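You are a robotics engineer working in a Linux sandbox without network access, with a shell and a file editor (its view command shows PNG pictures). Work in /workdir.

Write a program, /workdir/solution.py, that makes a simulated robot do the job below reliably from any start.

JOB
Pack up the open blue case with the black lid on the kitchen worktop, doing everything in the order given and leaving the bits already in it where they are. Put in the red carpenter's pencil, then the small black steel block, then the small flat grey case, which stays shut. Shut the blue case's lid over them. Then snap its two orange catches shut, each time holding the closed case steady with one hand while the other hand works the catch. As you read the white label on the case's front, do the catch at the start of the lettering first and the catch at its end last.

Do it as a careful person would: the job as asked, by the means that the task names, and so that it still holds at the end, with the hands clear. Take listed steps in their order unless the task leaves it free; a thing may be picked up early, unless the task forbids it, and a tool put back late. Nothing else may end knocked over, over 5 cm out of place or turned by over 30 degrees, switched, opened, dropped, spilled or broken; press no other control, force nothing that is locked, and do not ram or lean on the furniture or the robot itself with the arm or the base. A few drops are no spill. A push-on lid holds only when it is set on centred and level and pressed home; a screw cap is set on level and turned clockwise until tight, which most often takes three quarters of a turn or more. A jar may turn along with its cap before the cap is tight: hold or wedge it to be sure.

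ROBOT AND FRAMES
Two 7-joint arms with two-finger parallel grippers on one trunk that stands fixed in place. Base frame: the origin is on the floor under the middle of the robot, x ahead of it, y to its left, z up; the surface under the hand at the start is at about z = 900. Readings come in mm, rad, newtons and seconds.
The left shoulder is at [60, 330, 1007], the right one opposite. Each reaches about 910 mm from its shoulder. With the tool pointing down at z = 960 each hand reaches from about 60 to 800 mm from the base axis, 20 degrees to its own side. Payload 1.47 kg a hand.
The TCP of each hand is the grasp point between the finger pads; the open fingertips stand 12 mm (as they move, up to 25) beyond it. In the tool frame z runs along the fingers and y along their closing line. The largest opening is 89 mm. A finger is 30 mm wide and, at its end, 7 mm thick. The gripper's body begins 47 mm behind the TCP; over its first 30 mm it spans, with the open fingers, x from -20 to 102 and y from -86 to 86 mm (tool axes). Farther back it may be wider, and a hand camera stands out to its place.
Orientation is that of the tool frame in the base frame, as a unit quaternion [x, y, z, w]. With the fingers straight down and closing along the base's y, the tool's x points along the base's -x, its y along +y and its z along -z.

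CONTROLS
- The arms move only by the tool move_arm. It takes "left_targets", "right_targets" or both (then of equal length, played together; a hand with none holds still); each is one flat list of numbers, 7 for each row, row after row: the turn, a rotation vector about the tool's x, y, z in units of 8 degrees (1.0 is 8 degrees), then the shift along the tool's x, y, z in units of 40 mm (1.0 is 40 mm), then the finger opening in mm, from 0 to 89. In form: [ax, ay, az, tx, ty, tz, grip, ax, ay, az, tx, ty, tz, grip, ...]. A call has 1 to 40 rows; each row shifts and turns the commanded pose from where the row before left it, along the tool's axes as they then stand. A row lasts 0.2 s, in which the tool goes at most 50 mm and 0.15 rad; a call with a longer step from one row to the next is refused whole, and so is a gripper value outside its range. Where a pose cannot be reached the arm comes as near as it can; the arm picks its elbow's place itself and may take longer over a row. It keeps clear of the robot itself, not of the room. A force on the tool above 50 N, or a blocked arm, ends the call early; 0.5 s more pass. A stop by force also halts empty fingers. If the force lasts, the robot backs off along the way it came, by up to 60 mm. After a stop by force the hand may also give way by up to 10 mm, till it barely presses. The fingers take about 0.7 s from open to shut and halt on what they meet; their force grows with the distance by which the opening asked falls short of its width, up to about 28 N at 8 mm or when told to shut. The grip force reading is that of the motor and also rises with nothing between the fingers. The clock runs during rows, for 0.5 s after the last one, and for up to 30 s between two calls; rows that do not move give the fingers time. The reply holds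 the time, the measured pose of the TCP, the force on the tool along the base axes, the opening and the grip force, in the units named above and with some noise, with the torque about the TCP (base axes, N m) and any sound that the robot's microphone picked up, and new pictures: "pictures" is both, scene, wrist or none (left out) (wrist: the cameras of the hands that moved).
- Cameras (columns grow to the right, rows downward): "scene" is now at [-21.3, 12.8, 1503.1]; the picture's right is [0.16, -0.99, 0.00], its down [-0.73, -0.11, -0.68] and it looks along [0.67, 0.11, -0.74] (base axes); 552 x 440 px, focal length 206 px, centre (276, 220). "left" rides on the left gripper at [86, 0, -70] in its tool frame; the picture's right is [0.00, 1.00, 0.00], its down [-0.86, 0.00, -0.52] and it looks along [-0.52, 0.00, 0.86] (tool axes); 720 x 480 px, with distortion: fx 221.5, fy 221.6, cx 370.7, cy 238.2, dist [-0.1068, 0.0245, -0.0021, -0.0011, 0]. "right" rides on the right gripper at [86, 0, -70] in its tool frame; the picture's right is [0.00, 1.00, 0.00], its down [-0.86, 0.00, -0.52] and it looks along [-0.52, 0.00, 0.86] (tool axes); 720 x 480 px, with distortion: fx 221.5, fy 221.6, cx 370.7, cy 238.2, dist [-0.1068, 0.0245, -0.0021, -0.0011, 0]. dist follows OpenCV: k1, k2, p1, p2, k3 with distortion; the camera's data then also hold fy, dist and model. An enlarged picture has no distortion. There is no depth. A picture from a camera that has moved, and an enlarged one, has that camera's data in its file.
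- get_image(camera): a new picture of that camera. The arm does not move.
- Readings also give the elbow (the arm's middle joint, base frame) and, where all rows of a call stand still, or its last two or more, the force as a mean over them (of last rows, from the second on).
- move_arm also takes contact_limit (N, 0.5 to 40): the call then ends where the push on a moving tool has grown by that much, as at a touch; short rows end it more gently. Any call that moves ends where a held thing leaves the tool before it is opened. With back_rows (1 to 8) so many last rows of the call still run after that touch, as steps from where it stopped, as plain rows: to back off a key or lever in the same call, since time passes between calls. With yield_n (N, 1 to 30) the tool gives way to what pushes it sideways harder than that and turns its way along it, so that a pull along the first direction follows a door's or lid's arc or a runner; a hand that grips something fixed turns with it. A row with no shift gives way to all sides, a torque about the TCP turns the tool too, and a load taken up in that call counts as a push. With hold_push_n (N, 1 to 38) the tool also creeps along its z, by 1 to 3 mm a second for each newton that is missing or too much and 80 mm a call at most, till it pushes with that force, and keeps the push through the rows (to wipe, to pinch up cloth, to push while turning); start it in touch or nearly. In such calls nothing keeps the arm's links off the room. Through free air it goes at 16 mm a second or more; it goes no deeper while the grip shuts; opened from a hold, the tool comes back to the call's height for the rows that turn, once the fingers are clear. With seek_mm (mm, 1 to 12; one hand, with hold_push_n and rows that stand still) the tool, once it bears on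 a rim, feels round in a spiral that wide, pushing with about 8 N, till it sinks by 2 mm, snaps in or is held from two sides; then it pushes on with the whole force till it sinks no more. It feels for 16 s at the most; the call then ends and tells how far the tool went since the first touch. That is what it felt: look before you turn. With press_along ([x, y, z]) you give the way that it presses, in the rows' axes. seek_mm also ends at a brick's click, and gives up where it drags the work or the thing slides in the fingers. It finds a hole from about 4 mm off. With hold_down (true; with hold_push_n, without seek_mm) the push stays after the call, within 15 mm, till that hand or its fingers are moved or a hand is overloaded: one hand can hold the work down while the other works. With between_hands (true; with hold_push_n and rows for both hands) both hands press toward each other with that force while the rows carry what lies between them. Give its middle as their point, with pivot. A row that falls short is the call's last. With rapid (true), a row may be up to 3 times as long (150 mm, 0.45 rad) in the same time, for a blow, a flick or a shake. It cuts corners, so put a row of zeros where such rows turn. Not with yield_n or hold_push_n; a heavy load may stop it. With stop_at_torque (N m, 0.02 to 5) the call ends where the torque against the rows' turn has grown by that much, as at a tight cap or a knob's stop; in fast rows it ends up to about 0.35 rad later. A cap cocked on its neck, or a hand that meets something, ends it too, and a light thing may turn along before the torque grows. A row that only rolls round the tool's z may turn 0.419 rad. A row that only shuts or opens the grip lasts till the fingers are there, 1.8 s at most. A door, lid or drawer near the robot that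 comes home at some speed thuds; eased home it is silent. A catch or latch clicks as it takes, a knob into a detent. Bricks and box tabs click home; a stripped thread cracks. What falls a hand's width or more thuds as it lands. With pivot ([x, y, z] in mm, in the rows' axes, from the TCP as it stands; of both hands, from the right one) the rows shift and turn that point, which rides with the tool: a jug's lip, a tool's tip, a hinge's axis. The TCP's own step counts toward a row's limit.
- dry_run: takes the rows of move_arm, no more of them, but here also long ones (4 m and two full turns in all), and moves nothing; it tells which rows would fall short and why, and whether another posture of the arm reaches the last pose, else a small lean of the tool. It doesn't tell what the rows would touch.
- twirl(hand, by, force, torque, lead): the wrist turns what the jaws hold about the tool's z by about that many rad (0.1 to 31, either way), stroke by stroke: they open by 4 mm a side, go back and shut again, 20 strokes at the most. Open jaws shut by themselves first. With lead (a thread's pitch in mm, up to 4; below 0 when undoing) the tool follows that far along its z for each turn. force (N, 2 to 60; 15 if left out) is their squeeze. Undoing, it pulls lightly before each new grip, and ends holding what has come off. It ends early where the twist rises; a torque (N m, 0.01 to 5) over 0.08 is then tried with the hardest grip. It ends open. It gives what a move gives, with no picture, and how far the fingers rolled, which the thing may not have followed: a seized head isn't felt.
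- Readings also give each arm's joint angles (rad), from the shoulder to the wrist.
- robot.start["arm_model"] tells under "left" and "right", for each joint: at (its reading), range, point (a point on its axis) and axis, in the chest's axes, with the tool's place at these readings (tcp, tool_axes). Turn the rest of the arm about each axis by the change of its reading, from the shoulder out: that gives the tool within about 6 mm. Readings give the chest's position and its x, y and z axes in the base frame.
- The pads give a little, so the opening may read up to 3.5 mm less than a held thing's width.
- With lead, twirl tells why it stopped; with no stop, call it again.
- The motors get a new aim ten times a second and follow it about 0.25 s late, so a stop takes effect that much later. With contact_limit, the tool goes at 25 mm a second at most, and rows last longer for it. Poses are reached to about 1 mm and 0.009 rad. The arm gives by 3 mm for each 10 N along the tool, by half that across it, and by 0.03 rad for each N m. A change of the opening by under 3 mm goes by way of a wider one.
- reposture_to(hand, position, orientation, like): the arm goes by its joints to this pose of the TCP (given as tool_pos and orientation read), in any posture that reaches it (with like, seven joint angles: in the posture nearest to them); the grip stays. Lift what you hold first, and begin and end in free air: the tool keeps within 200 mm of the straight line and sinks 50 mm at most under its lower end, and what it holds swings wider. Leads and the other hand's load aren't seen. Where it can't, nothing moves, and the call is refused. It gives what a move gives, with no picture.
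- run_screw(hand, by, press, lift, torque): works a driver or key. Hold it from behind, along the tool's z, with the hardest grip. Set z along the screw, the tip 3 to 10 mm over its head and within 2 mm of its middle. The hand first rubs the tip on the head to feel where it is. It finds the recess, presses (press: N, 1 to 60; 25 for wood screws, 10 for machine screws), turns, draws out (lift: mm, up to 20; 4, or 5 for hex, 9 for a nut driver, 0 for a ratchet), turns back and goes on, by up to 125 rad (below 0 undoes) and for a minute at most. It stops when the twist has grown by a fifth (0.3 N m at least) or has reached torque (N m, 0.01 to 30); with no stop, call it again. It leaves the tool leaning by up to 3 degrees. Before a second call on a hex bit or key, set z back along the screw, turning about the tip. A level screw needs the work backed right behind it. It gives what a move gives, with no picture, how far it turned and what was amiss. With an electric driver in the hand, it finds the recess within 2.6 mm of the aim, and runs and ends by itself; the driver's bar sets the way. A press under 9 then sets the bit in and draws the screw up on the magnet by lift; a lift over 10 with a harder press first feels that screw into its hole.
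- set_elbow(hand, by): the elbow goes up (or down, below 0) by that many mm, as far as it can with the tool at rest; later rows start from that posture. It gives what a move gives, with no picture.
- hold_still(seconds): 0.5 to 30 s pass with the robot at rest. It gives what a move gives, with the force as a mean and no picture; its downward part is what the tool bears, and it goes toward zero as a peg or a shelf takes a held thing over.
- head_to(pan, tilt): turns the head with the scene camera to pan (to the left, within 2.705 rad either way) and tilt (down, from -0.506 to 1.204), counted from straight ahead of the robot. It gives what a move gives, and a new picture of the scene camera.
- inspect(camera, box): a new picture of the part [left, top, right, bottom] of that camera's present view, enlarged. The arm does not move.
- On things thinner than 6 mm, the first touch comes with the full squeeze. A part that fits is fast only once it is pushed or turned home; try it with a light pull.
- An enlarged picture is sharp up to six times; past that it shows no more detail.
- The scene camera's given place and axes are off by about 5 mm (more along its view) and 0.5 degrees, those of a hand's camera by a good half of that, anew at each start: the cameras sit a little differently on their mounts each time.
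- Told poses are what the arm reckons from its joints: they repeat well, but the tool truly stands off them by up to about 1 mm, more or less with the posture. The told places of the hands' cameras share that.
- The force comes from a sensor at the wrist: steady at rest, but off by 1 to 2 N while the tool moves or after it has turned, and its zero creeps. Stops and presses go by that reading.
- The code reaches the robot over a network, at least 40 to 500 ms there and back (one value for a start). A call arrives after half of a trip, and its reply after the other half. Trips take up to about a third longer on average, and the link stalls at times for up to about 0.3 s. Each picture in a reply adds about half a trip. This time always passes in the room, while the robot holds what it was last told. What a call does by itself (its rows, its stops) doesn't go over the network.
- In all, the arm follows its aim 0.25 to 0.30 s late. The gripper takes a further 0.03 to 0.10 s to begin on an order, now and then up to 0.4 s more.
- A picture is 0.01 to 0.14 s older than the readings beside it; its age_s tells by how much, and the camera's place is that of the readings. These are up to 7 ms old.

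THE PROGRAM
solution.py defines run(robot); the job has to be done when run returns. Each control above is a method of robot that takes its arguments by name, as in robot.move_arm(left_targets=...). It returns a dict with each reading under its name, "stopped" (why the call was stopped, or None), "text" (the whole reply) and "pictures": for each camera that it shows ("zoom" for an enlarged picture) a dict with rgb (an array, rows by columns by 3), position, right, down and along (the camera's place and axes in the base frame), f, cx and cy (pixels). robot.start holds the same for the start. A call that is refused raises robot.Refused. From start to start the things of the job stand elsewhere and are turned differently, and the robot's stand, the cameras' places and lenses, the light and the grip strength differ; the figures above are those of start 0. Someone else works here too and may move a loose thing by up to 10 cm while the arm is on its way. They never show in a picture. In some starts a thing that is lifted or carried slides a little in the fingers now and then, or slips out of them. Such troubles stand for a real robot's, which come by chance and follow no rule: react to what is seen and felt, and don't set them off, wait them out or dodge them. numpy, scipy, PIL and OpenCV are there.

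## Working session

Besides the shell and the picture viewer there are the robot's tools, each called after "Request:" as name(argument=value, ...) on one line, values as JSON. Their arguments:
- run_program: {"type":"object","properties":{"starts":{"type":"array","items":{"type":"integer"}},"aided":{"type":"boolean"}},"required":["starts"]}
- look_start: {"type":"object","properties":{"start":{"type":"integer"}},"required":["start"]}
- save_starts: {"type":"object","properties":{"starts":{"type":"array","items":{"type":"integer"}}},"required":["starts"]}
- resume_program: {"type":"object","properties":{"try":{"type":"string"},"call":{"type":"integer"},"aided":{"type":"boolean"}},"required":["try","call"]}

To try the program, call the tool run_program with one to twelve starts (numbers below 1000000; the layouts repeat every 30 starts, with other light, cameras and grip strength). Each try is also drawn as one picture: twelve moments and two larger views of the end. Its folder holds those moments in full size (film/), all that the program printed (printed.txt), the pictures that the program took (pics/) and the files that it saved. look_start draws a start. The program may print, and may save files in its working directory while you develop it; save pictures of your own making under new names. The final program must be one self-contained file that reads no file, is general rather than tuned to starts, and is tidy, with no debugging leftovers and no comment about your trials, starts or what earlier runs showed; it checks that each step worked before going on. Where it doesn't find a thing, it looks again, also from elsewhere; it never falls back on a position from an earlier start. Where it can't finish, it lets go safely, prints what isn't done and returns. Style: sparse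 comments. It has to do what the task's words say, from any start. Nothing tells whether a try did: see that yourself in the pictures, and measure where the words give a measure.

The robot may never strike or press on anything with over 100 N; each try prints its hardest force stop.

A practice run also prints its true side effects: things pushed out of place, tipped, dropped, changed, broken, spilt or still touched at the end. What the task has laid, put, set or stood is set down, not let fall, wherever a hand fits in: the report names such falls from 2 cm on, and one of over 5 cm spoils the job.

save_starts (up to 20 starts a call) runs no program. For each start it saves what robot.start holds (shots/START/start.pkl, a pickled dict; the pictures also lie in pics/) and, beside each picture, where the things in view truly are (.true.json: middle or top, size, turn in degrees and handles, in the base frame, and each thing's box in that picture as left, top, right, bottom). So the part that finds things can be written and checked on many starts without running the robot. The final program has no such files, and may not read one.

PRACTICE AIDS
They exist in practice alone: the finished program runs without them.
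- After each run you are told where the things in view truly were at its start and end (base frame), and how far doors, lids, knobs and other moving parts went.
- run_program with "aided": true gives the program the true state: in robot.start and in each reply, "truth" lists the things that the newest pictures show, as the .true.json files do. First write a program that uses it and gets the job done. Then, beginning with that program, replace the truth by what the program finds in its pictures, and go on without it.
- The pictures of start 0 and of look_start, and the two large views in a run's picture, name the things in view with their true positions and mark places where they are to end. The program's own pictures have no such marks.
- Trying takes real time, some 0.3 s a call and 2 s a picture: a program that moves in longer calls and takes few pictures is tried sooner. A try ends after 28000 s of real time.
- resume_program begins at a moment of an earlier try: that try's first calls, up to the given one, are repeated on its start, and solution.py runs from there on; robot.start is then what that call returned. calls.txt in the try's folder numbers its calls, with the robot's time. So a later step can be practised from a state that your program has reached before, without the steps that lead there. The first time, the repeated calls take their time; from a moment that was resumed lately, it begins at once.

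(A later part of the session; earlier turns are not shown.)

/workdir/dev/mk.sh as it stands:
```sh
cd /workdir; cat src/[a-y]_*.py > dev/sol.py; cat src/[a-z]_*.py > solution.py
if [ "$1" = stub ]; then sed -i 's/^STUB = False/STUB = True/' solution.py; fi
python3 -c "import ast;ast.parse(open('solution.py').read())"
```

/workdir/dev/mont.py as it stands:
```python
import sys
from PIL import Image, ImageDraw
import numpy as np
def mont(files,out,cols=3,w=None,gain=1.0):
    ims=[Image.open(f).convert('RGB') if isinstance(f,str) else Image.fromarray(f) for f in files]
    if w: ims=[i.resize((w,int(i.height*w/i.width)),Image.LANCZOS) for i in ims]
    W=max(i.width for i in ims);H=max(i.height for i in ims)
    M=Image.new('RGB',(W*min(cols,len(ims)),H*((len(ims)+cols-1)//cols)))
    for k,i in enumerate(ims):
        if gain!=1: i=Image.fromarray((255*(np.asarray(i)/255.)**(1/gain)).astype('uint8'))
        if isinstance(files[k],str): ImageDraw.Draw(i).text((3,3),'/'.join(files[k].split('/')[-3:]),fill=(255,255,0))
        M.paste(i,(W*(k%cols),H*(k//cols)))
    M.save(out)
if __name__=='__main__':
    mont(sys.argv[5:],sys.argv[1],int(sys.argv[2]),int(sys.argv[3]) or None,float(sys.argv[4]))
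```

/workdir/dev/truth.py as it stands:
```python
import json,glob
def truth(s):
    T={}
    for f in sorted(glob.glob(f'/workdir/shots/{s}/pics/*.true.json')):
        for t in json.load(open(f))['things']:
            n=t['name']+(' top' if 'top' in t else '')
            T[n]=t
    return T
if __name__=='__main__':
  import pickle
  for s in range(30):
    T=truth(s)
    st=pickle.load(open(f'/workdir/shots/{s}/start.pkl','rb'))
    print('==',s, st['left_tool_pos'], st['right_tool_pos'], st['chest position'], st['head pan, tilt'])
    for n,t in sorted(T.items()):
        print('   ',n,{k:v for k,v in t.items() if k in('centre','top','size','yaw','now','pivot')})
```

```bash
cd /workdir; cat src/z_dev.py dev/sim.py dev/show.py dev/data.py
```

```text
# ---- development hooks ----
import pickle, time, traceback, builtins
np.set_printoptions(precision=1, suppress=True, linewidth=200)
NM = {'pencil': 'carpenter pencil', 'steel block': 'steel spacer', 'grey case': 'driver bit case'}
_run, _view, _plan, _drag, _look, _inside, _route, _catch, _bits = run, Rig.view, plan_transfer, plan_drag, Job.look, find_inside, route, catch_angle, find_bits
G = {"n": 0, "calls": 0}


def log(*a):
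    with open("log.txt", "a") as f:
        builtins.print(G["calls"], *a, file=f)


def print(*a):
    builtins.print(G["calls"], *[str(x)[:150] for x in a])
    log("PRINT", *a)


def where():
    return [f.name for f in traceback.extract_stack() if f.name in dir(Job)]


class Spy:
    def __init__(self, robot):
        self.r, self.start, self.Refused = robot, robot.start, robot.Refused

    def __getattr__(self, name):
        def call(**kw):
            rep = getattr(self.r, name)(**kw)
            G["calls"] += 1
            G["rep"] = rep
            if name == "move_arm":
                h = "left" if "left_targets" in kw else "right"
                heard = [l for l in rep["text"].splitlines() if l.startswith("heard")]
                log("move", ".".join(w for w in where() if w not in ("attempt", "go", "go_by_case", "pack")), h, rep["time_s"], len(kw[h + "_targets"]) // 7, rep[h + "_tool_pos"], "F", rep[h + "_contact_force"], "gap", rep[h + "_finger_gap"], *heard, "STOP " + rep["stopped"] if rep["stopped"] else "", "| q", rep[h + "_joint angles"], "el", rep[h + "_elbow"])
            return rep
        return call


def view(self, hand):
    v = _view(self, hand)
    rep, job = G["rep"], G["job"]
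    G["truth"] = rep.get("truth")
    pic = dict(rep["pictures"][hand]); pic.pop("rgb")
    G.setdefault("log", []).append(dict(call=G["calls"], hand=hand, pic=pic, tool=self.pose(hand), gap=self.gap(hand), truth=G["truth"], where=where(),
        offsets=list(self.offsets[hand]), packed={n: (b.pose, b.size) for n, b in job.packed.items()}, loose={n: (b.pose, b.size) for n, b in job.loose.items()},
        case=job.case, lid=job.lid, catches=dict(job.catches), other=(self.pose(other(hand)), self.gap(other(hand))),
        held=job.held[hand] and (job.held[hand].pose, job.held[hand].size)))
    pickle.dump(G["log"], open("views.pkl", "wb"))
    return v


def _t(name):
    return [t for t in G["truth"] or [] if t["name"] == name and "centre" in t]


def _err(C, T):
    return np.r_[(inverse(T) @ C)[:2, 3], wrap(2 * (yaw_of(C) - yaw_of(T))) / 2 / DEG]


def look(self, hand):
    before, t0 = dict(self.loose), time.process_time()
    find_case.info = 0, 0
    v = _look(self, hand)
    out = [f"case {v.shows_case} m{find_case.info[0]:.2f} s{find_case.info[1]:.2f} lid {self.lid / DEG:.0f}"]
    for t in _t("boring bit case") * (self.case is not None):
        out.append(_err(self.case, flat(*t["centre"][:2], (t["yaw"] + 90) * DEG)))
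    for n in NM:
        b = self.loose.get(n)
        if b is not before.get(n):
            t = _t(NM[n])
            out += ["|", n[:3], "lost" if b is None else _err(b.pose, flat(*t[0]["centre"][:2], t[0]["yaw"] * DEG) @ shift(-10 * (n == "pencil"), -3 * (n == "grey case"), 0)) if t else f"at{b.centre}"]
    log("look", ".".join(w for w in where() if w not in ("attempt", "pack", "look")), hand, *out, f"{time.process_time() - t0:.1f}s")
    return v


def plan_transfer(name, thing, *a):
    hand, grasp = _plan(name, thing, *a)
    log("plan", name, thing.centre, round(yaw_of(thing.pose) / DEG), hand, *(grasp.info if grasp else ()))
    return hand, grasp


def plan_drag(*a):
    r = _drag(*a)
    log("drag", r[0], r[1][:3, 3], r[1][:3, 2] * 100, r[2])
    return r


def find_inside(view, case, name, contents):
    b = _inside(view, case, name, contents)
    log("inside", name, round(find_inside.info, 2), b and b.centre)
    return b


def route(*a):
    t0 = time.process_time()
    r = _route(*a)
    if len(r) > 1:
        log("route", a[0], a[1][:3, 3], *[p[:3, 3] for p in r], f"{time.process_time() - t0:.1f}s")
    return r


def catch_angle(*a):
    r = _catch(*a)
    log("catch", a[2], round(r / DEG), [t.get("now") for t in _t(a[2] + " case catch")])
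    return r


def find_bits(*a):
    r = _bits(*a)
    log("bits", *[(*b.centre[:2].round().astype(int).tolist(), round(yaw_of(b.pose) / DEG)) for b in r[::2]])
    return r


Rig.view, Job.look = view, look


def run(robot):
    init = Job.__init__

    def keep(self, r):
        G["job"] = self
        init(self, r)
    Job.__init__ = keep
    t = time.time()
    try:
        _run(Spy(robot))
    except Exception:
        builtins.print(traceback.format_exc()[-600:])
    Job.__init__ = init
    log("time", G["rep"]["time_s"], "real", round(time.time() - t), "cpu", round(time.process_time()))
"""Kinematic walk-through of the job with true positions: tests planning and routes only."""
import sys,time,pickle,traceback
import sol
from sol import *
from truth import truth
np.set_printoptions(precision=0,suppress=True,linewidth=200)
NM={'pencil':'carpenter pencil','steel block':'steel spacer','grey case':'driver bit case'}
class V:
    shows_case=True
    def cover(s,b): return np.ones((5,5),bool)
    def project(s,p): return np.ones((len(p),2))
class R:
    class Refused(Exception): pass
class FakeRig(Rig):
    def __init__(s,st):
        r=R(); r.start=st; Rig.__init__(s,r); s.P={h:Rig.pose(s,h) for h in SIDE}; s.now={'stopped':None}; s.w=0; s.minc=(999,); s.minr=(999,); s.minh=(999,)
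    def pose(s,h): return s.P[h]
    def gap(s,h): return int(max(s.opening[h],s.w if s.job.transfer and s.job.transfer[1]==h else 0))
    def play(s,h,steps,**o):
        w='.'.join(f.name for f in traceback.extract_stack() if f.name in dir(Job) and f.name not in('attempt','go','pack'))
        stop=o.get('contact_limit')==3 and 'take' not in w
        if stop: steps=steps[:-6 if 'put' in w else -3]
        for st in steps:
            s.P[h]=s.P[h]@st
            if 'travel' in w:
                s.minc=min(s.minc,(round(clearance(h,s.P[h],s.gap(h),s.job.obstacles(),s.job.held[h])),w))
            s.minr=min(s.minr,(round(float(spare_reach(h,s.P[h]))),w))
            oh=other(h); s.minh=min(s.minh,(round(clearance(h,s.P[h],s.gap(h),[b.moved(s.P[oh]) for b in gripper(s.gap(oh))+[span((-50,50),(-50,50),(-300,-160)),span((70,115),(-15,15),(-110,-60))]])),w))
        s.now={'stopped':stop}; return not stop
    def view(s,h): return V()
def sim(s,things=None,dc=None):
    Tr=truth(s);t=Tr['boring bit case'];C=flat(*t['centre'][:2],(t['yaw']+90)*DEG)
    if dc is not None: C=C@dc
    th={n:Box(flat(*Tr[k]['centre'][:2],Tr[k]['yaw']*DEG,900+SIZES[n][0][2]/2)@shift(-10*(n=='pencil'),-3*(n=='grey case'),0),np.add(SIZES[n][0],[0,6*(n=='grey case'),0])) for n,k in NM.items()}
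    if things: th=things(th,C)
    st=pickle.load(open(f'/workdir/shots/{s}/start.pkl','rb'))
    class J(Job):
        def __init__(j,r):
            r.start=st; Job.__init__(j,r); j.rig=FakeRig(st); j.rig.job=j; j.case=C; j.loose=th; sim.job=j
        def note_case(j,v): return True
        def look(j,h):
            j.loose={n:b.moved(np.eye(4)) for n,b in j.loose.items()}; j.last_place={n:b.centre for n,b in j.loose.items()}; return V()
        def take(j,n,h,g): j.rig.w=g.width; print(n[:3],h[0],*g.info,end='; '); Job.take(j,n,h,g)
        def put(j,n,h,g): Job.put(j,n,h,g); j.box=g.held.moved(inverse(C)@j.rig.pose(h))
    def drag(n,*a):
        r=plan_drag(n,*a); print('DRAG',n,r[0],r[2],end='; '); sim.job.loose[n]=sim.job.loose[n].moved(shift(*r[2])); return r
    def rt(*a):
        t0=time.time(); r=route(*a)
        if time.time()-t0>2: print(f'route{len(r)} {time.time()-t0:.0f}s',end='; ')
        return r
    ca=iter([1,0,1,0])
    sol.Job=J; sol.plan_drag=drag; sol.route=rt; sol.catch_angle=lambda *a:next(ca)*.78
    sol.find_inside=lambda *a:sim.job.box
    sol.find_bits=lambda *a:[p.moved(flat(u,v,np.pi/2,FLOOR)) for u in(-55,0,55) for v in(-60,60) for p in BIT]
    sol.print=lambda *a:print('' if 'is packed' in str(a[0]) else '!!'+str(a[0]),end=' ')
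    t0=time.time(); print(s,end=' '); run(R()); r=sim.job.rig
    print('clr',*r.minc,'reach',*r.minr,'hands',*r.minh,f'{time.time()-t0:.0f}s',flush=True)
if __name__=='__main__':
    for s in map(int,sys.argv[1:]) if sys.argv[1:] else range(30): sim(s)
import sys,os
from data import *
fs=[pick('../runs/'+a.split(':')[0],int(c)) for a in sys.argv[3:] for c in a.split(':')[1].split(',')]
os.system(f"python3 mont.py m.png {sys.argv[1]} {sys.argv[2]} 0.8 "+' '.join(fs))
import pickle,glob,os
from PIL import Image
from sol import *
np.set_printoptions(precision=1,suppress=True,linewidth=200)
NM={'pencil':'carpenter pencil','steel block':'steel spacer','grey case':'driver bit case'}
def views(run):
    L=pickle.load(open(run+'/views.pkl','rb'))
    fs=[f for f in sorted(glob.glob(run+'/pics/*.png')) if '/000_' not in f and 'zoom' not in f and 'scene' not in f]
    for v,f in zip(L,fs):
        assert v['hand'] in f
        v['file']=f; v['id']=os.path.basename(run)+'/'+os.path.basename(f)[:-4]; v['w']='.'.join(w for w in v['where'] if w not in('look','pack','view','attempt','work'))
        v['pic']['rgb']=np.asarray(Image.open(f).convert('RGB'))
    return L[:len(fs)]
def tr(v,name):
    return [t for t in v['truth'] or [] if t['name']==NM.get(name,name) and 'centre' in t]
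def prepared(run,cal=True):
    offs={h:[] for h in SIDE}
    for i,v in enumerate(views(run)):
        h=v['hand'];T=v['tool']
        if v['gap']>=88 and T[2,3]<1250:
            o,m=camera_offset(View(v['pic']),T,v['gap'])
            if m>0.8: offs[h].append(o)
        w=View(v['pic'],T[:3,:3]@np.median(offs[h] if cal and offs[h] else [np.zeros(3)],0))
        w.hidden|=w.cover([p.grown(1.5).moved(T) for p in gripper(v['gap'])])
        if v['held']: w.hidden|=w.cover([Box(*v['held']).grown(8).moved(T)])
        t=tr(v,'boring bit case')
        v['C']=flat(*t[0]['centre'][:2],(t[0]['yaw']+90)*DEG) if t else v['case']
        yield v,w
def err(C,T):
    return 'None' if C is None else str(np.r_[(C-T)[:2,3],wrap(2*(yaw_of(C)-yaw_of(T)))/2/DEG])
from mont import mont
def draw(w,boxes,img=None,k=2,crop=None):
    im=np.exp(w.log)-6 if img is None else np.dstack([img]*3)
    if img is None: im=255*np.clip(im/np.percentile(im,90),0,1)**.7
    im=cv2.resize(np.clip(im,0,255).astype(np.uint8),None,fx=k,fy=k,interpolation=cv2.INTER_CUBIC)
    for b in boxes:
        for p in w.project(apply(b.pose,outline(w,b)[0])):
            x,y=((p+.5)*k-.5).round().astype(int)
            if 0<=x<im.shape[1] and 0<=y<im.shape[0]: im[y,x]=(0,255,0)
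    if crop: im=im[crop[1]*k:crop[3]*k,crop[0]*k:crop[2]*k]
    return im
def replay(run):
    """The views as the program had them."""
    for v in views(run):
        T=v['tool']
        w=View(v['pic'],T[:3,:3]@np.median(v['offsets'] or [np.zeros(3)],0))
        w.hidden|=w.cover([p.grown(1.5).moved(T) for p in gripper(v['gap'])]+([p.grown(5).moved(v['other'][0]) for p in gripper(v['other'][1])] if 'other' in v else []))
        if v['held']: w.hidden|=w.cover([Box(*v['held']).grown(8).moved(T)])
        t=tr(v,'boring bit case')
        v['C']=flat(*t[0]['centre'][:2],(t[0]['yaw']+90)*DEG) if t else v['case']
        yield v,w
def pick(run,call):
    for v in views(run):
        if v['call']==call: return v['file']
```

```bash
cd /workdir; sh dev/mk.sh; cd dev; export OMP_NUM_THREADS=1; (timeout 250 python3 sim.py 15 23 > /tmp/s1.txt 2>&1 &) ; timeout 250 python3 sim.py 22 13 1; sleep 5; cat /tmp/s1.txt
```

```text
22 pen l (0, 0, 0, 20, 1) 36.6 4.4 0.0; ste r (1, 0, 8, 22, 2) 51.4 3.0 7.0; gre r (0, 0, 24, 19, 12) 30.5 3.4 6.0;  clr 5 clear_hands.park.travel reach -22 snap.go_by_case hands 51 snap.go_by_case 11s
13 pen l (0, 0, 0, 20, 1) 37.1 4.4 0.0; ste r (3, 0, 0, 22, 2) 36.6 6.5 3.0; gre r (0, 0, 0, 19, 12) 89.7 3.7 0.0;  clr 34 put.put.arrive.travel reach 0 survey.park.travel hands 70 survey.park.travel 8s
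1 pen l (0, 0, 0, 20, 1) 37.1 4.4 0.0; ste r (1, 0, 0, 22, 2) 59.8 6.9 3.0; gre r (0, 0, 0, 19, 12) 46.0 3.7 0.0;  clr 27 shut_lid.lower_lid.travel reach -1 survey.park.travel hands 62 survey.park.travel 7s
15 route3 3s; pen l (0, -14, 32, 20, 1) 11.3 2.7 13.3; ste r (1, 0, 0, 22, 2) 12.9 6.5 3.0; gre r (0, 0, 0, 19, 12) 50.9 3.7 0.0;  clr 11 put.put.arrive.travel reach -10 shut_lid.lower_lid.go_by_case hands 71 survey.park.travel 14s
23 pen l (0, 0, 0, 20, 1) 68.5 4.4 0.0; ste r (0, 0, 24, 22, 2) 18.8 2.8 8.5; gre r (0, 0, 0, 19, 12) 74.2 0.3 0.0;  clr 18 put.put.arrive.travel reach -7 survey.park.travel hands 68 snap.go_by_case 6s
```

Request:
run_program(starts=[15,23,22,13,1,20], aided=true)

```text
start 15: the program ran to its end; ended at 287 s after 126 calls; force stops 0; side effects: none; picture: runs/012_start15/film.png
truly, at the start (base frame, mm): carpenter pencil middle [565.0, 170.0, 904.0], turned -106.0 degrees; boring bit case top [407.0, 0.0, 905.0], turned -90.0 degrees; steel spacer middle [495.0, -222.0, 909.0], turned 38.0 degrees; driver bit case middle [385.0, -292.0, 911.0], turned 67.0 degrees; boring bit case lid middle [529.0, 0.0, 1085.0], turned to 95.0 degrees (shut 0.0, open 105.0); boring bit case middle [407.0, 0.0, 935.0], turned -90.0 degrees; left case catch middle [275.0, 96.0, 966.0], turned to 45.0 degrees (shut 0.0, open 80.0); right case catch middle [275.0, -96.0, 966.0], turned to 45.0 degrees (shut 0.0, open 80.0); screw clamp middle [599.0, 288.0, 1471.0], turned -90.0 degrees; work glove middle [643.0, -249.0, 1463.0]; boring bit middle [352.0, 59.0, 916.0], turned -86.0 degrees; clamp pad middle [628.0, 288.0, 1455.0], slid to 0.1 (shut -12.0, open 8.0); boring bit middle [407.0, 59.0, 916.0], turned -88.0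 degrees; boring bit middle [351.0, -61.0, 916.0], turned -92.0 degrees; driver bit case lid middle [385.0, -292.0, 929.0], turned to -0.0 degrees (shut 0.0, open 105.0); boring bit middle [462.0, 59.0, 916.0], turned -91.0 degrees
truly, at the end (base frame, mm): boring bit case lid middle [407.0, 0.0, 977.0], turned to -0.0 degrees (shut 0.0, open 105.0); boring bit case middle [408.0, 0.0, 935.0], turned -90.0 degrees; left case catch middle [294.0, 96.0, 973.0], turned to -0.0 degrees (shut 0.0, open 80.0); right case catch middle [294.0, -96.0, 973.0], turned to 0.0 degrees (shut 0.0, open 80.0); screw clamp middle [599.0, 288.0, 1471.0], turned -90.0 degrees; clamp pad middle [628.0, 288.0, 1455.0], slid to 0.1 (shut -12.0, open 8.0); work glove middle [643.0, -249.0, 1463.0]
truly, parts that move: boring bit case lid turns from 0 (shut) to 105 (open) degrees: 95 at the start, -0 to 95.1 on the way, -0 at the end; left case catch turns from 0 (shut) to 80 (open) degrees: 45 at the start, 0 to 45.1 on the way, -0 at the end; right case catch turns from 0 (shut) to 80 (open) degrees: 45 at the start, 0 to 45.2 on the way, 0 at the end; clamp pad slides from -12 (shut) to 8 (open) mm: 0.1 at the start, 0.1 to 0.1 on the way, 0.1 at the end; driver bit case lid turns from 0 (shut) to 105 (open) degrees: -0 at the start, -0 to -0 on the way, -0 at the end; driver bit case catch turns from 0 (shut) to 80 (open) degrees: -0 at the start, -0 to -0 on the way, -0 at the end
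126 The case is packed and latched.

start 23: the program ran to its end; ended at 317 s after 141 calls; force stops 0; side effects: none; picture: runs/012_start23/film.png
truly, at the start (base frame, mm): carpenter pencil middle [454.0, 407.0, 904.0], turned 112.0 degrees; boring bit case top [440.0, 100.0, 905.0], turned -90.0 degrees; steel spacer middle [548.0, -105.0, 909.0], turned 131.0 degrees; driver bit case middle [449.0, -199.0, 911.0], turned -113.0 degrees; boring bit case lid middle [562.0, 100.0, 1085.0], turned to 95.0 degrees (shut 0.0, open 105.0); boring bit case middle [440.0, 100.0, 935.0], turned -90.0 degrees; left case catch middle [308.0, 196.0, 966.0], turned to 45.0 degrees (shut 0.0, open 80.0); right case catch middle [308.0, 4.0, 966.0], turned to 45.0 degrees (shut 0.0, open 80.0); driver bit case catch middle [415.0, -184.0, 928.0], turned to -0.0 degrees (shut 0.0, open 80.0); work glove middle [693.0, -149.0, 1463.0]; boring bit middle [385.0, 159.0, 916.0], turned -86.0 degrees; boring bit middle [384.0, 39.0, 916.0], turned -92.0 degrees; driver bit case lid middle [449.0, -199.0, 929.0], turned to -0.0 degrees (shut 0.0, open 105.0); boring bit middle [440.0, 40.0, 916.0], turned -92.0 degrees; boring bit middle [440.0, 159.0, 916.0], turned -88.0 degrees; screw clamp middle [649.0, 388.0, 1471.0], turned -90.0 degrees
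truly, at the end (base frame, mm): boring bit case lid middle [440.0, 100.0, 977.0], turned to -0.0 degrees (shut 0.0, open 105.0); boring bit case middle [441.0, 100.0, 935.0], turned -90.0 degrees; left case catch middle [327.0, 196.0, 973.0], turned to -0.0 degrees (shut 0.0, open 80.0); right case catch middle [327.0, 4.0, 973.0], turned to 0.1 degrees (shut 0.0, open 80.0); screw clamp middle [649.0, 388.0, 1471.0], turned -90.0 degrees
truly, parts that move: boring bit case lid turns from 0 (shut) to 105 (open) degrees: 95 at the start, -0 to 95.1 on the way, -0 at the end; left case catch turns from 0 (shut) to 80 (open) degrees: 45 at the start, 0 to 45.1 on the way, -0 at the end; right case catch turns from 0 (shut) to 80 (open) degrees: 45 at the start, 0.1 to 45.2 on the way, 0.1 at the end; driver bit case catch turns from 0 (shut) to 80 (open) degrees: -0 at the start, -0 to -0 on the way, -0 at the end; driver bit case lid turns from 0 (shut) to 105 (open) degrees: -0 at the start, -0 to -0 on the way, -0 at the end; dishwasher start button slides from 0 (shut) to 4 (open) mm: -0 at the start, -0 to -0 on the way, -0 at the end
43 the fingers missed the steel block
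141 The case is packed and latched.

start 22: the program ran to its end; ended at 384 s after 186 calls; force stops 0; side effects: none; picture: runs/012_start22/film.png
truly, at the start (base frame, mm): carpenter pencil middle [411.0, 339.0, 904.0], turned 52.0 degrees; boring bit case top [640.0, 158.0, 905.0], turned -90.0 degrees; steel spacer middle [405.0, -48.0, 909.0], turned -35.0 degrees; driver bit case middle [636.0, -204.0, 911.0], turned -59.0 degrees; boring bit case lid middle [762.0, 158.0, 1085.0], turned to 95.0 degrees (shut 0.0, open 105.0); boring bit case middle [640.0, 158.0, 935.0], turned -90.0 degrees; left case catch middle [508.0, 254.0, 966.0], turned to 45.0 degrees (shut 0.0, open 80.0); right case catch middle [508.0, 62.0, 966.0], turned to 45.0 degrees (shut 0.0, open 80.0)
truly, at the end (base frame, mm): boring bit case lid middle [639.0, 158.0, 977.0], turned to -0.0 degrees (shut 0.0, open 105.0); boring bit case middle [641.0, 158.0, 935.0], turned -90.0 degrees; left case catch middle [527.0, 254.0, 973.0], turned to -0.0 degrees (shut 0.0, open 80.0); right case catch middle [508.0, 62.0, 966.0], turned to 45.4 degrees (shut 0.0, open 80.0); screw clamp middle [699.0, 338.0, 1471.0], turned -90.0 degrees
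truly, parts that move: boring bit case lid turns from 0 (shut) to 105 (open) degrees: 95 at the start, -0 to 95.1 on the way, -0 at the end; left case catch turns from 0 (shut) to 80 (open) degrees: 45 at the start, 0 to 45.2 on the way, -0 at the end; right case catch turns from 0 (shut) to 80 (open) degrees: 45 at the start, 45 to 45.4 on the way, 45.4 at the end; driver bit case catch turns from 0 (shut) to 80 (open) degrees: -0 at the start, -0 to -0 on the way, -0 at the end; driver bit case lid turns from 0 (shut) to 105 (open) degrees: -0 at the start, -0 to -0 on the way, -0 at the end
44 the fingers missed the steel block
120 the right hand fell short of its aim
131 the right hand fell short of its aim
142 the right hand fell short of its aim
153 the right hand fell short of its aim
163 the right hand fell short of its aim
174 the right hand fell short of its aim
184 the right hand fell short of its aim
186 Not done: snap the left catch, snap the right catch

start 13: the program ran to its end; ended at 352 s after 145 calls; force stops 0; side effects: none; picture: runs/012_start13/film.png
truly, at the start (base frame, mm): carpenter pencil middle [597.0, 342.0, 904.0], turned -2.0 degrees; boring bit case top [454.0, 50.0, 905.0], turned -90.0 degrees; steel spacer middle [563.0, -256.0, 909.0], turned 54.0 degrees; driver bit case middle [423.0, -296.0, 911.0], turned 73.0 degrees; boring bit case lid middle [576.0, 50.0, 1085.0], turned to 95.0 degrees (shut 0.0, open 105.0); boring bit case middle [454.0, 50.0, 935.0], turned -90.0 degrees; left case catch middle [322.0, 146.0, 966.0], turned to 45.0 degrees (shut 0.0, open 80.0); right case catch middle [322.0, -46.0, 966.0], turned to 45.0 degrees (shut 0.0, open 80.0); screw clamp middle [599.0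, 338.0, 1471.0], turned -90.0 degrees; work glove middle [643.0, -199.0, 1463.0]; clamp arm middle [591.0, 338.0, 1499.0], slid to 0.0 (shut -31.0, open 55.0); boring bit middle [399.0, 109.0, 916.0], turned -86.0 degrees; boring bit middle [398.0, -11.0, 916.0], turned -92.0 degrees; boring bit middle [454.0, 109.0, 916.0], turned -88.0 degrees; driver bit case lid middle [423.0, -296.0, 929.0], turned to -0.0 degrees (shut 0.0, open 105.0); boring bit middle [454.0, -10.0, 916.0], turned -92.0 degrees
truly, at the end (base frame, mm): boring bit case lid middle [454.0, 50.0, 977.0], turned to -0.0 degrees (shut 0.0, open 105.0); boring bit case middle [455.0, 50.0, 935.0], turned -90.0 degrees; left case catch middle [341.0, 146.0, 973.0], turned to -0.0 degrees (shut 0.0, open 80.0); right case catch middle [341.0, -46.0, 973.0], turned to 0.0 degrees (shut 0.0, open 80.0); screw clamp middle [599.0, 338.0, 1471.0], turned -90.0 degrees; clamp pad middle [629.0, 338.0, 1455.0], slid to 0.1 (shut -12.0, open 8.0); clamp arm middle [591.0, 338.0, 1499.0], slid to 0.0 (shut -31.0, open 55.0)
truly, parts that move: boring bit case lid turns from 0 (shut) to 105 (open) degrees: 95 at the start, -0 to 95.1 on the way, -0 at the end; left case catch turns from 0 (shut) to 80 (open) degrees: 45 at the start, 0 to 45.2 on the way, -0 at the end; right case catch turns from 0 (shut) to 80 (open) degrees: 45 at the start, 0 to 45.3 on the way, 0 at the end; clamp arm slides from -31 (shut) to 55 (open) mm: 0 at the start, 0 to 0 on the way, 0 at the end; driver bit case lid turns from 0 (shut) to 105 (open) degrees: -0 at the start, -0 to -0 on the way, -0 at the end; driver bit case catch turns from 0 (shut) to 80 (open) degrees: -0 at the start, -0 to -0 on the way, -0 at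 the end; clamp pad slides from -12 (shut) to 8 (open) mm: 0.1 at the start, 0.1 to 0.1 on the way, 0.1 at the end
47 the right hand was stopped: stopped in row 7 (right hand): the held thing left the tool; the commanded pose is now the measured one
145 The case is packed and latched.

start 1: the program ran to its end; ended at 305 s after 125 calls; force stops 0; side effects: none; picture: runs/012_start1/film.png
truly, at the start (base frame, mm): carpenter pencil middle [616.0, 377.0, 904.0], turned -13.0 degrees; boring bit case top [455.0, 7.0, 905.0], turned -93.0 degrees; steel spacer middle [446.0, -367.0, 909.0], turned 22.0 degrees; driver bit case middle [480.0, -220.0, 911.0], turned -90.0 degrees; boring bit case lid middle [577.0, 0.0, 1085.0], turned to 95.0 degrees (shut 0.0, open 105.0); boring bit case middle [455.0, 7.0, 935.0], turned -93.0 degrees; left case catch middle [329.0, 111.0, 966.0], turned to 45.0 degrees (shut 0.0, open 80.0); right case catch middle [318.0, -81.0, 966.0], turned to 45.0 degrees (shut 0.0, open 80.0); screw clamp middle [599.0, 338.0, 1471.0], turned -90.0 degrees; boring bit middle [404.0, 69.0, 916.0], turned -89.0 degrees; boring bit middle [396.0, -50.0, 916.0], turned -95.0 degrees; driver bit case catch middle [443.0, -220.0, 928.0], turned to -0.0 degrees (shut 0.0, open 80.0); boring bit middle [458.0, 65.0, 916.0], turned -92.0 degrees; driver bit case lid middle [480.0, -220.0, 929.0], turned to -0.0 degrees (shut 0.0, open 105.0); boring bit middle [451.0, -53.0, 916.0], turned -95.0 degrees
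truly, at the end (base frame, mm): boring bit case lid middle [455.0, 7.0, 977.0], turned to -0.0 degrees (shut 0.0, open 105.0); boring bit case middle [456.0, 7.0, 935.0], turned -93.0 degrees; left case catch middle [348.0, 110.0, 973.0], turned to -0.0 degrees (shut 0.0, open 80.0); right case catch middle [337.0, -82.0, 973.0], turned to 0.0 degrees (shut 0.0, open 80.0); screw clamp middle [599.0, 338.0, 1471.0], turned -90.0 degrees
truly, parts that move: boring bit case lid turns from 0 (shut) to 105 (open) degrees: 95 at the start, -0 to 95.1 on the way, -0 at the end; left case catch turns from 0 (shut) to 80 (open) degrees: 45 at the start, 0 to 45.2 on the way, -0 at the end; right case catch turns from 0 (shut) to 80 (open) degrees: 45 at the start, 0 to 45.3 on the way, 0 at the end; driver bit case catch turns from 0 (shut) to 80 (open) degrees: -0 at the start, -0 to -0 on the way, -0 at the end; driver bit case lid turns from 0 (shut) to 105 (open) degrees: -0 at the start, -0 to -0 on the way, -0 at the end
125 The case is packed and latched.

start 20: the program ran to its end; ended at 267 s after 120 calls; force stops 0; side effects: none; picture: runs/012_start20/film.png
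truly, at the start (base frame, mm): carpenter pencil middle [610.0, 344.0, 904.0], turned 105.0 degrees; boring bit case top [465.0, 50.0, 905.0], turned -90.0 degrees; steel spacer middle [382.0, -279.0, 909.0], turned -98.0 degrees; driver bit case middle [487.0, -220.0, 911.0], turned -64.0 degrees; boring bit case lid middle [587.0, 50.0, 1085.0], turned to 95.0 degrees (shut 0.0, open 105.0); boring bit case middle [465.0, 50.0, 935.0], turned -90.0 degrees; left case catch middle [333.0, 146.0, 966.0], turned to 45.0 degrees (shut 0.0, open 80.0); right case catch middle [333.0, -46.0, 966.0], turned to 45.0 degrees (shut 0.0, open 80.0); screw clamp middle [599.0, 338.0, 1471.0], turned -90.0 degrees; work glove middle [643.0, -199.0, 1463.0]; boring bit middle [410.0, 109.0, 916.0], turned -86.0 degrees; boring bit middle [409.0, -11.0, 916.0], turned -92.0 degrees; driver bit case catch middle [453.0, -236.0, 928.0], turned to -0.0 degrees (shut 0.0, open 80.0); boring bit middle [465.0, 109.0, 916.0], turned -88.0 degrees; driver bit case lid middle [487.0, -220.0, 929.0], turned to -0.0 degrees (shut 0.0, open 105.0)
truly, at the end (base frame, mm): boring bit case lid middle [465.0, 50.0, 977.0], turned to -0.0 degrees (shut 0.0, open 105.0); boring bit case middle [466.0, 50.0, 935.0], turned -90.0 degrees; left case catch middle [352.0, 146.0, 973.0], turned to -0.0 degrees (shut 0.0, open 80.0); right case catch middle [352.0, -46.0, 973.0], turned to 0.1 degrees (shut 0.0, open 80.0); screw clamp middle [599.0, 338.0, 1471.0], turned -90.0 degrees; clamp pad middle [629.0, 338.0, 1455.0], slid to 0.1 (shut -12.0, open 8.0); screw clamp middle [599.0, 692.0, 1476.0], turned -90.0 degrees
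truly, parts that move: boring bit case lid turns from 0 (shut) to 105 (open) degrees: 95 at the start, -0 to 95.1 on the way, -0 at the end; left case catch turns from 0 (shut) to 80 (open) degrees: 45 at the start, 0 to 45.2 on the way, -0 at the end; right case catch turns from 0 (shut) to 80 (open) degrees: 45 at the start, 0.1 to 45.3 on the way, 0.1 at the end; driver bit case catch turns from 0 (shut) to 80 (open) degrees: -0 at the start, -0 to -0 on the way, -0 at the end; driver bit case lid turns from 0 (shut) to 105 (open) degrees: -0 at the start, -0 to -0 on the way, -0 at the end; clamp pad slides from -12 (shut) to 8 (open) mm: 0.1 at the start, 0.1 to 0.1 on the way, 0.1 at the end
120 The case is packed and latched.
```

```bash
cd /workdir; awk '$1>=98 && $1<=133' runs/012_start22/log.txt | cut -c1-260
```

```text
98 move shut_lid.lower_lid right 246.2 8 [462.2, 164.0, 1031.8] F [0.0, 0.4, -0.2] gap 0.0  | q [1.089, 0.148, -0.161, 1.951, -0.803, 0.452, 1.127] el [111.0, -250.0, 1289.0]
99 move shut_lid.look_down.park.travel left 250.2 16 [400.0, 421.0, 1150.1] F [-1.3, -0.1, 1.0] gap 49.7  | q [-0.288, -0.813, -0.052, 2.377, 0.15, 1.072, -0.372] el [-110.1, 283.0, 1246.1]
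100 move shut_lid.look_down.travel right 252.4 6 [543.5, 158.6, 1060.5] F [-0.5, 0.5, -0.2] gap 0.0  | q [1.016, 0.48, -0.143, 1.293, -0.408, 1.054, 1.047] el [162.0, -180.0, 1242.9]
101 move shut_lid.look_down right 254.2 2 [543.7, 158.2, 1060.6] F [-0.6, 0.2, -0.1] gap 88.8  | q [1.016, 0.478, -0.143, 1.295, -0.408, 1.052, 1.047] el [162.0, -180.0, 1242.9]
102 look shut_lid.look_down.arrive right case True m0.96 s0.91 lid 0 [1.7 0.6 0.1] 0.2s
102 route right [ 543.7  158.2 1060.6] [ 543.7  108.2 1060.6] [ 586.8   73.6 1044.2] 0.1s
103 move snap.arrive.travel right 257.0 8 [585.8, 74.9, 1044.3] F [-0.5, 0.2, -0.5] gap 0.0  | q [0.672, 0.927, -0.045, 0.429, 0.024, 1.77, 0.646] el [269.0, -166.0, 1141.0]
104 look snap.arrive right case True m0.79 s0.53 lid 0 [1.7 0.6 0.1] 0.2s
105 move snap right 258.7 3 [586.3, 72.4, 1019.3] F [-0.5, 0.3, -0.1] gap 0.0  | q [0.688, 0.824, -0.087, 0.686, 0.063, 1.637, 0.63] el [257.2, -175.0, 1168.0]
106 move snap right 261.1 12 [585.9, 73.3, 1007.3] F [-0.2, -0.1, 0.7] gap 0.0 STOP stopped in row 9 (right hand): the force on the tool changed by as much as was asked; the commanded pose now lies on the row's line, as far along as the tool got | q [0.693, 0.
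107 move snap right 262.9 5 [585.9, 73.1, 1007.1] F [-3.1, -2.3, 19.0] gap 0.0  | q [0.693, 0.768, -0.087, 0.822, 0.063, 1.545, 0.627] el [248.1, -180.0, 1182.0]
108 move snap.travel left 264.8 6 [446.9, 257.3, 1052.0] F [-0.9, -0.3, 1.1] gap 0.0  | q [-0.136, -0.649, 0.274, 2.503, 0.244, 0.843, -0.164] el [-74.2, 297.2, 1271.0]
109 catch left 55 [45.1]
110 move snap left 267.6 9 [461.9, 258.2, 971.3] F [-1.0, -0.5, 1.3] gap 0.0  | q [-0.122, -0.511, 0.305, 2.649, 0.271, 0.559, -0.182] el [-36.9, 302.0, 1286.9]
111 move snap left 269.3 5 [473.4, 258.8, 977.1] F [-0.1, 0.0, -0.1] gap 0.0  | q [-0.134, -0.475, 0.305, 2.606, 0.257, 0.565, -0.178] el [-26.9, 301.9, 1290.1]
112 move snap left 270.6 3 [478.1, 258.1, 983.4] F [-0.4, 0.0, 0.0] gap 0.0  | q [-0.14, -0.464, 0.307, 2.58, 0.248, 0.581, -0.173] el [-24.1, 302.0, 1291.1]
113 move snap left 271.9 3 [484.9, 258.0, 989.9] F [-0.4, 0.0, 0.0] gap 0.0  | q [-0.154, -0.443, 0.312, 2.538, 0.229, 0.611, -0.162] el [-17.0, 302.1, 1293.0]
114 move snap left 273.0 2 [489.5, 258.7, 991.7] F [-0.7, 0.0, -0.2] gap 0.0  | q [-0.152, -0.433, 0.307, 2.532, 0.234, 0.595, -0.169] el [-14.1, 302.9, 1294.1]
115 move snap left 274.2 2 [492.4, 257.7, 993.2] F [0.0, 0.1, 0.0] gap 0.0  | q [-0.154, -0.426, 0.309, 2.52, 0.23, 0.599, -0.166] el [-12.0, 303.0, 1295.0]
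116 move snap left 275.1 1 [494.8, 258.7, 993.2] F [-0.2, 0.3, -0.2] gap 0.0 heard: click  | q [-0.157, -0.415, 0.309, 2.513, 0.227, 0.597, -0.168] el [-9.1, 303.0, 1295.1]
117 move snap left 277.8 10 [446.8, 258.0, 1052.8] F [0.1, 0.2, 0.0] gap 0.0  | q [-0.148, -0.649, 0.281, 2.498, 0.246, 0.853, -0.169] el [-72.9, 295.1, 1271.1]
118 catch left 0 [0.1]
119 move snap right 279.7 5 [586.9, 74.1, 1031.7] F [-0.1, -0.1, 0.0] gap 0.0  | q [0.67, 0.972, -0.077, 0.38, 0.065, 1.794, 0.646] el [275.0, -164.0, 1128.9]
120 move snap right 280.6 3 [586.2, 73.2, 1034.3] F [-0.1, 0.0, 0.1] gap 0.0  | q [0.668, 0.983, -0.079, 0.354, 0.065, 1.81, 0.646] el [275.8, -164.0, 1126.2]
120 PRINT the right hand fell short of its aim
121 move snap.park.travel left 283.8 6 [400.2, 419.8, 1150.0] F [-0.1, 0.2, -0.2] gap 0.0  | q [-0.281, -0.817, -0.054, 2.382, 0.15, 1.066, -0.365] el [-112.0, 284.0, 1246.0]
122 move snap.arrive.travel right 284.7 1 [585.5, 72.1, 1036.3] F [-0.1, 0.3, -0.2] gap 0.0  | q [0.665, 1.007, -0.079, 0.3, 0.068, 1.836, 0.646] el [279.0, -163.1, 1118.8]
123 move snap.arrive.travel right 286.3 1 [584.6, 73.4, 1043.0] F [0.1, 0.1, -0.1] gap 0.0  | q [0.679, 0.93, -0.105, 0.426, 0.089, 1.782, 0.632] el [271.0, -167.1, 1140.0]
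124 look snap.arrive right case True m0.77 s0.50 lid 0 [1.7 0.6 0.1] 0.2s
125 move snap right 288.0 3 [588.7, 73.9, 1019.8] F [-0.1, -0.1, 0.0] gap 0.0  | q [0.703, 0.871, -0.148, 0.604, 0.113, 1.677, 0.614] el [262.0, -169.1, 1156.0]
126 move snap right 290.7 12 [587.1, 74.0, 1007.4] F [-0.2, 0.2, 0.4] gap 0.0 STOP stopped in row 10 (right hand): the force on the tool changed by as much as was asked; the commanded pose now lies on the row's line, as far along as the tool got | q [0.719, 0.
127 move snap right 292.4 5 [587.1, 73.8, 1007.3] F [-2.0, -1.8, 18.7] gap 0.0  | q [0.721, 0.771, -0.15, 0.819, 0.108, 1.545, 0.607] el [247.0, -176.0, 1181.0]
128 move snap.travel left 295.1 6 [446.7, 258.7, 1051.8] F [-0.3, 0.3, -0.2] gap 0.0  | q [-0.133, -0.651, 0.267, 2.506, 0.239, 0.84, -0.164] el [-74.1, 298.1, 1270.9]
129 catch left 0 [0.0]
130 move snap right 297.0 5 [587.4, 73.2, 1029.0] F [0.0, 0.3, -0.1] gap 0.0  | q [0.679, 0.977, -0.133, 0.38, 0.113, 1.796, 0.634] el [276.0, -165.0, 1128.0]
131 move snap right 297.9 3 [585.6, 72.7, 1032.0] F [0.2, 0.0, -0.3] gap 0.0  | q [0.681, 0.963, -0.131, 0.394, 0.11, 1.798, 0.634] el [274.0, -164.9, 1131.1]
131 PRINT the right hand fell short of its aim
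132 move snap.park.travel left 300.7 6 [400.7, 418.7, 1149.5] F [-0.2, 0.1, 0.0] gap 0.0  | q [-0.257, -0.815, -0.066, 2.381, 0.131, 1.066, -0.353] el [-112.9, 289.1, 1246.0]
133 move snap.arrive.travel right 301.6 1 [585.8, 72.8, 1037.3] F [0.1, 0.2, -0.3] gap 0.0  | q [0.682, 0.956, -0.131, 0.394, 0.106, 1.796, 0.635] el [273.2, -165.0, 1132.9]
```

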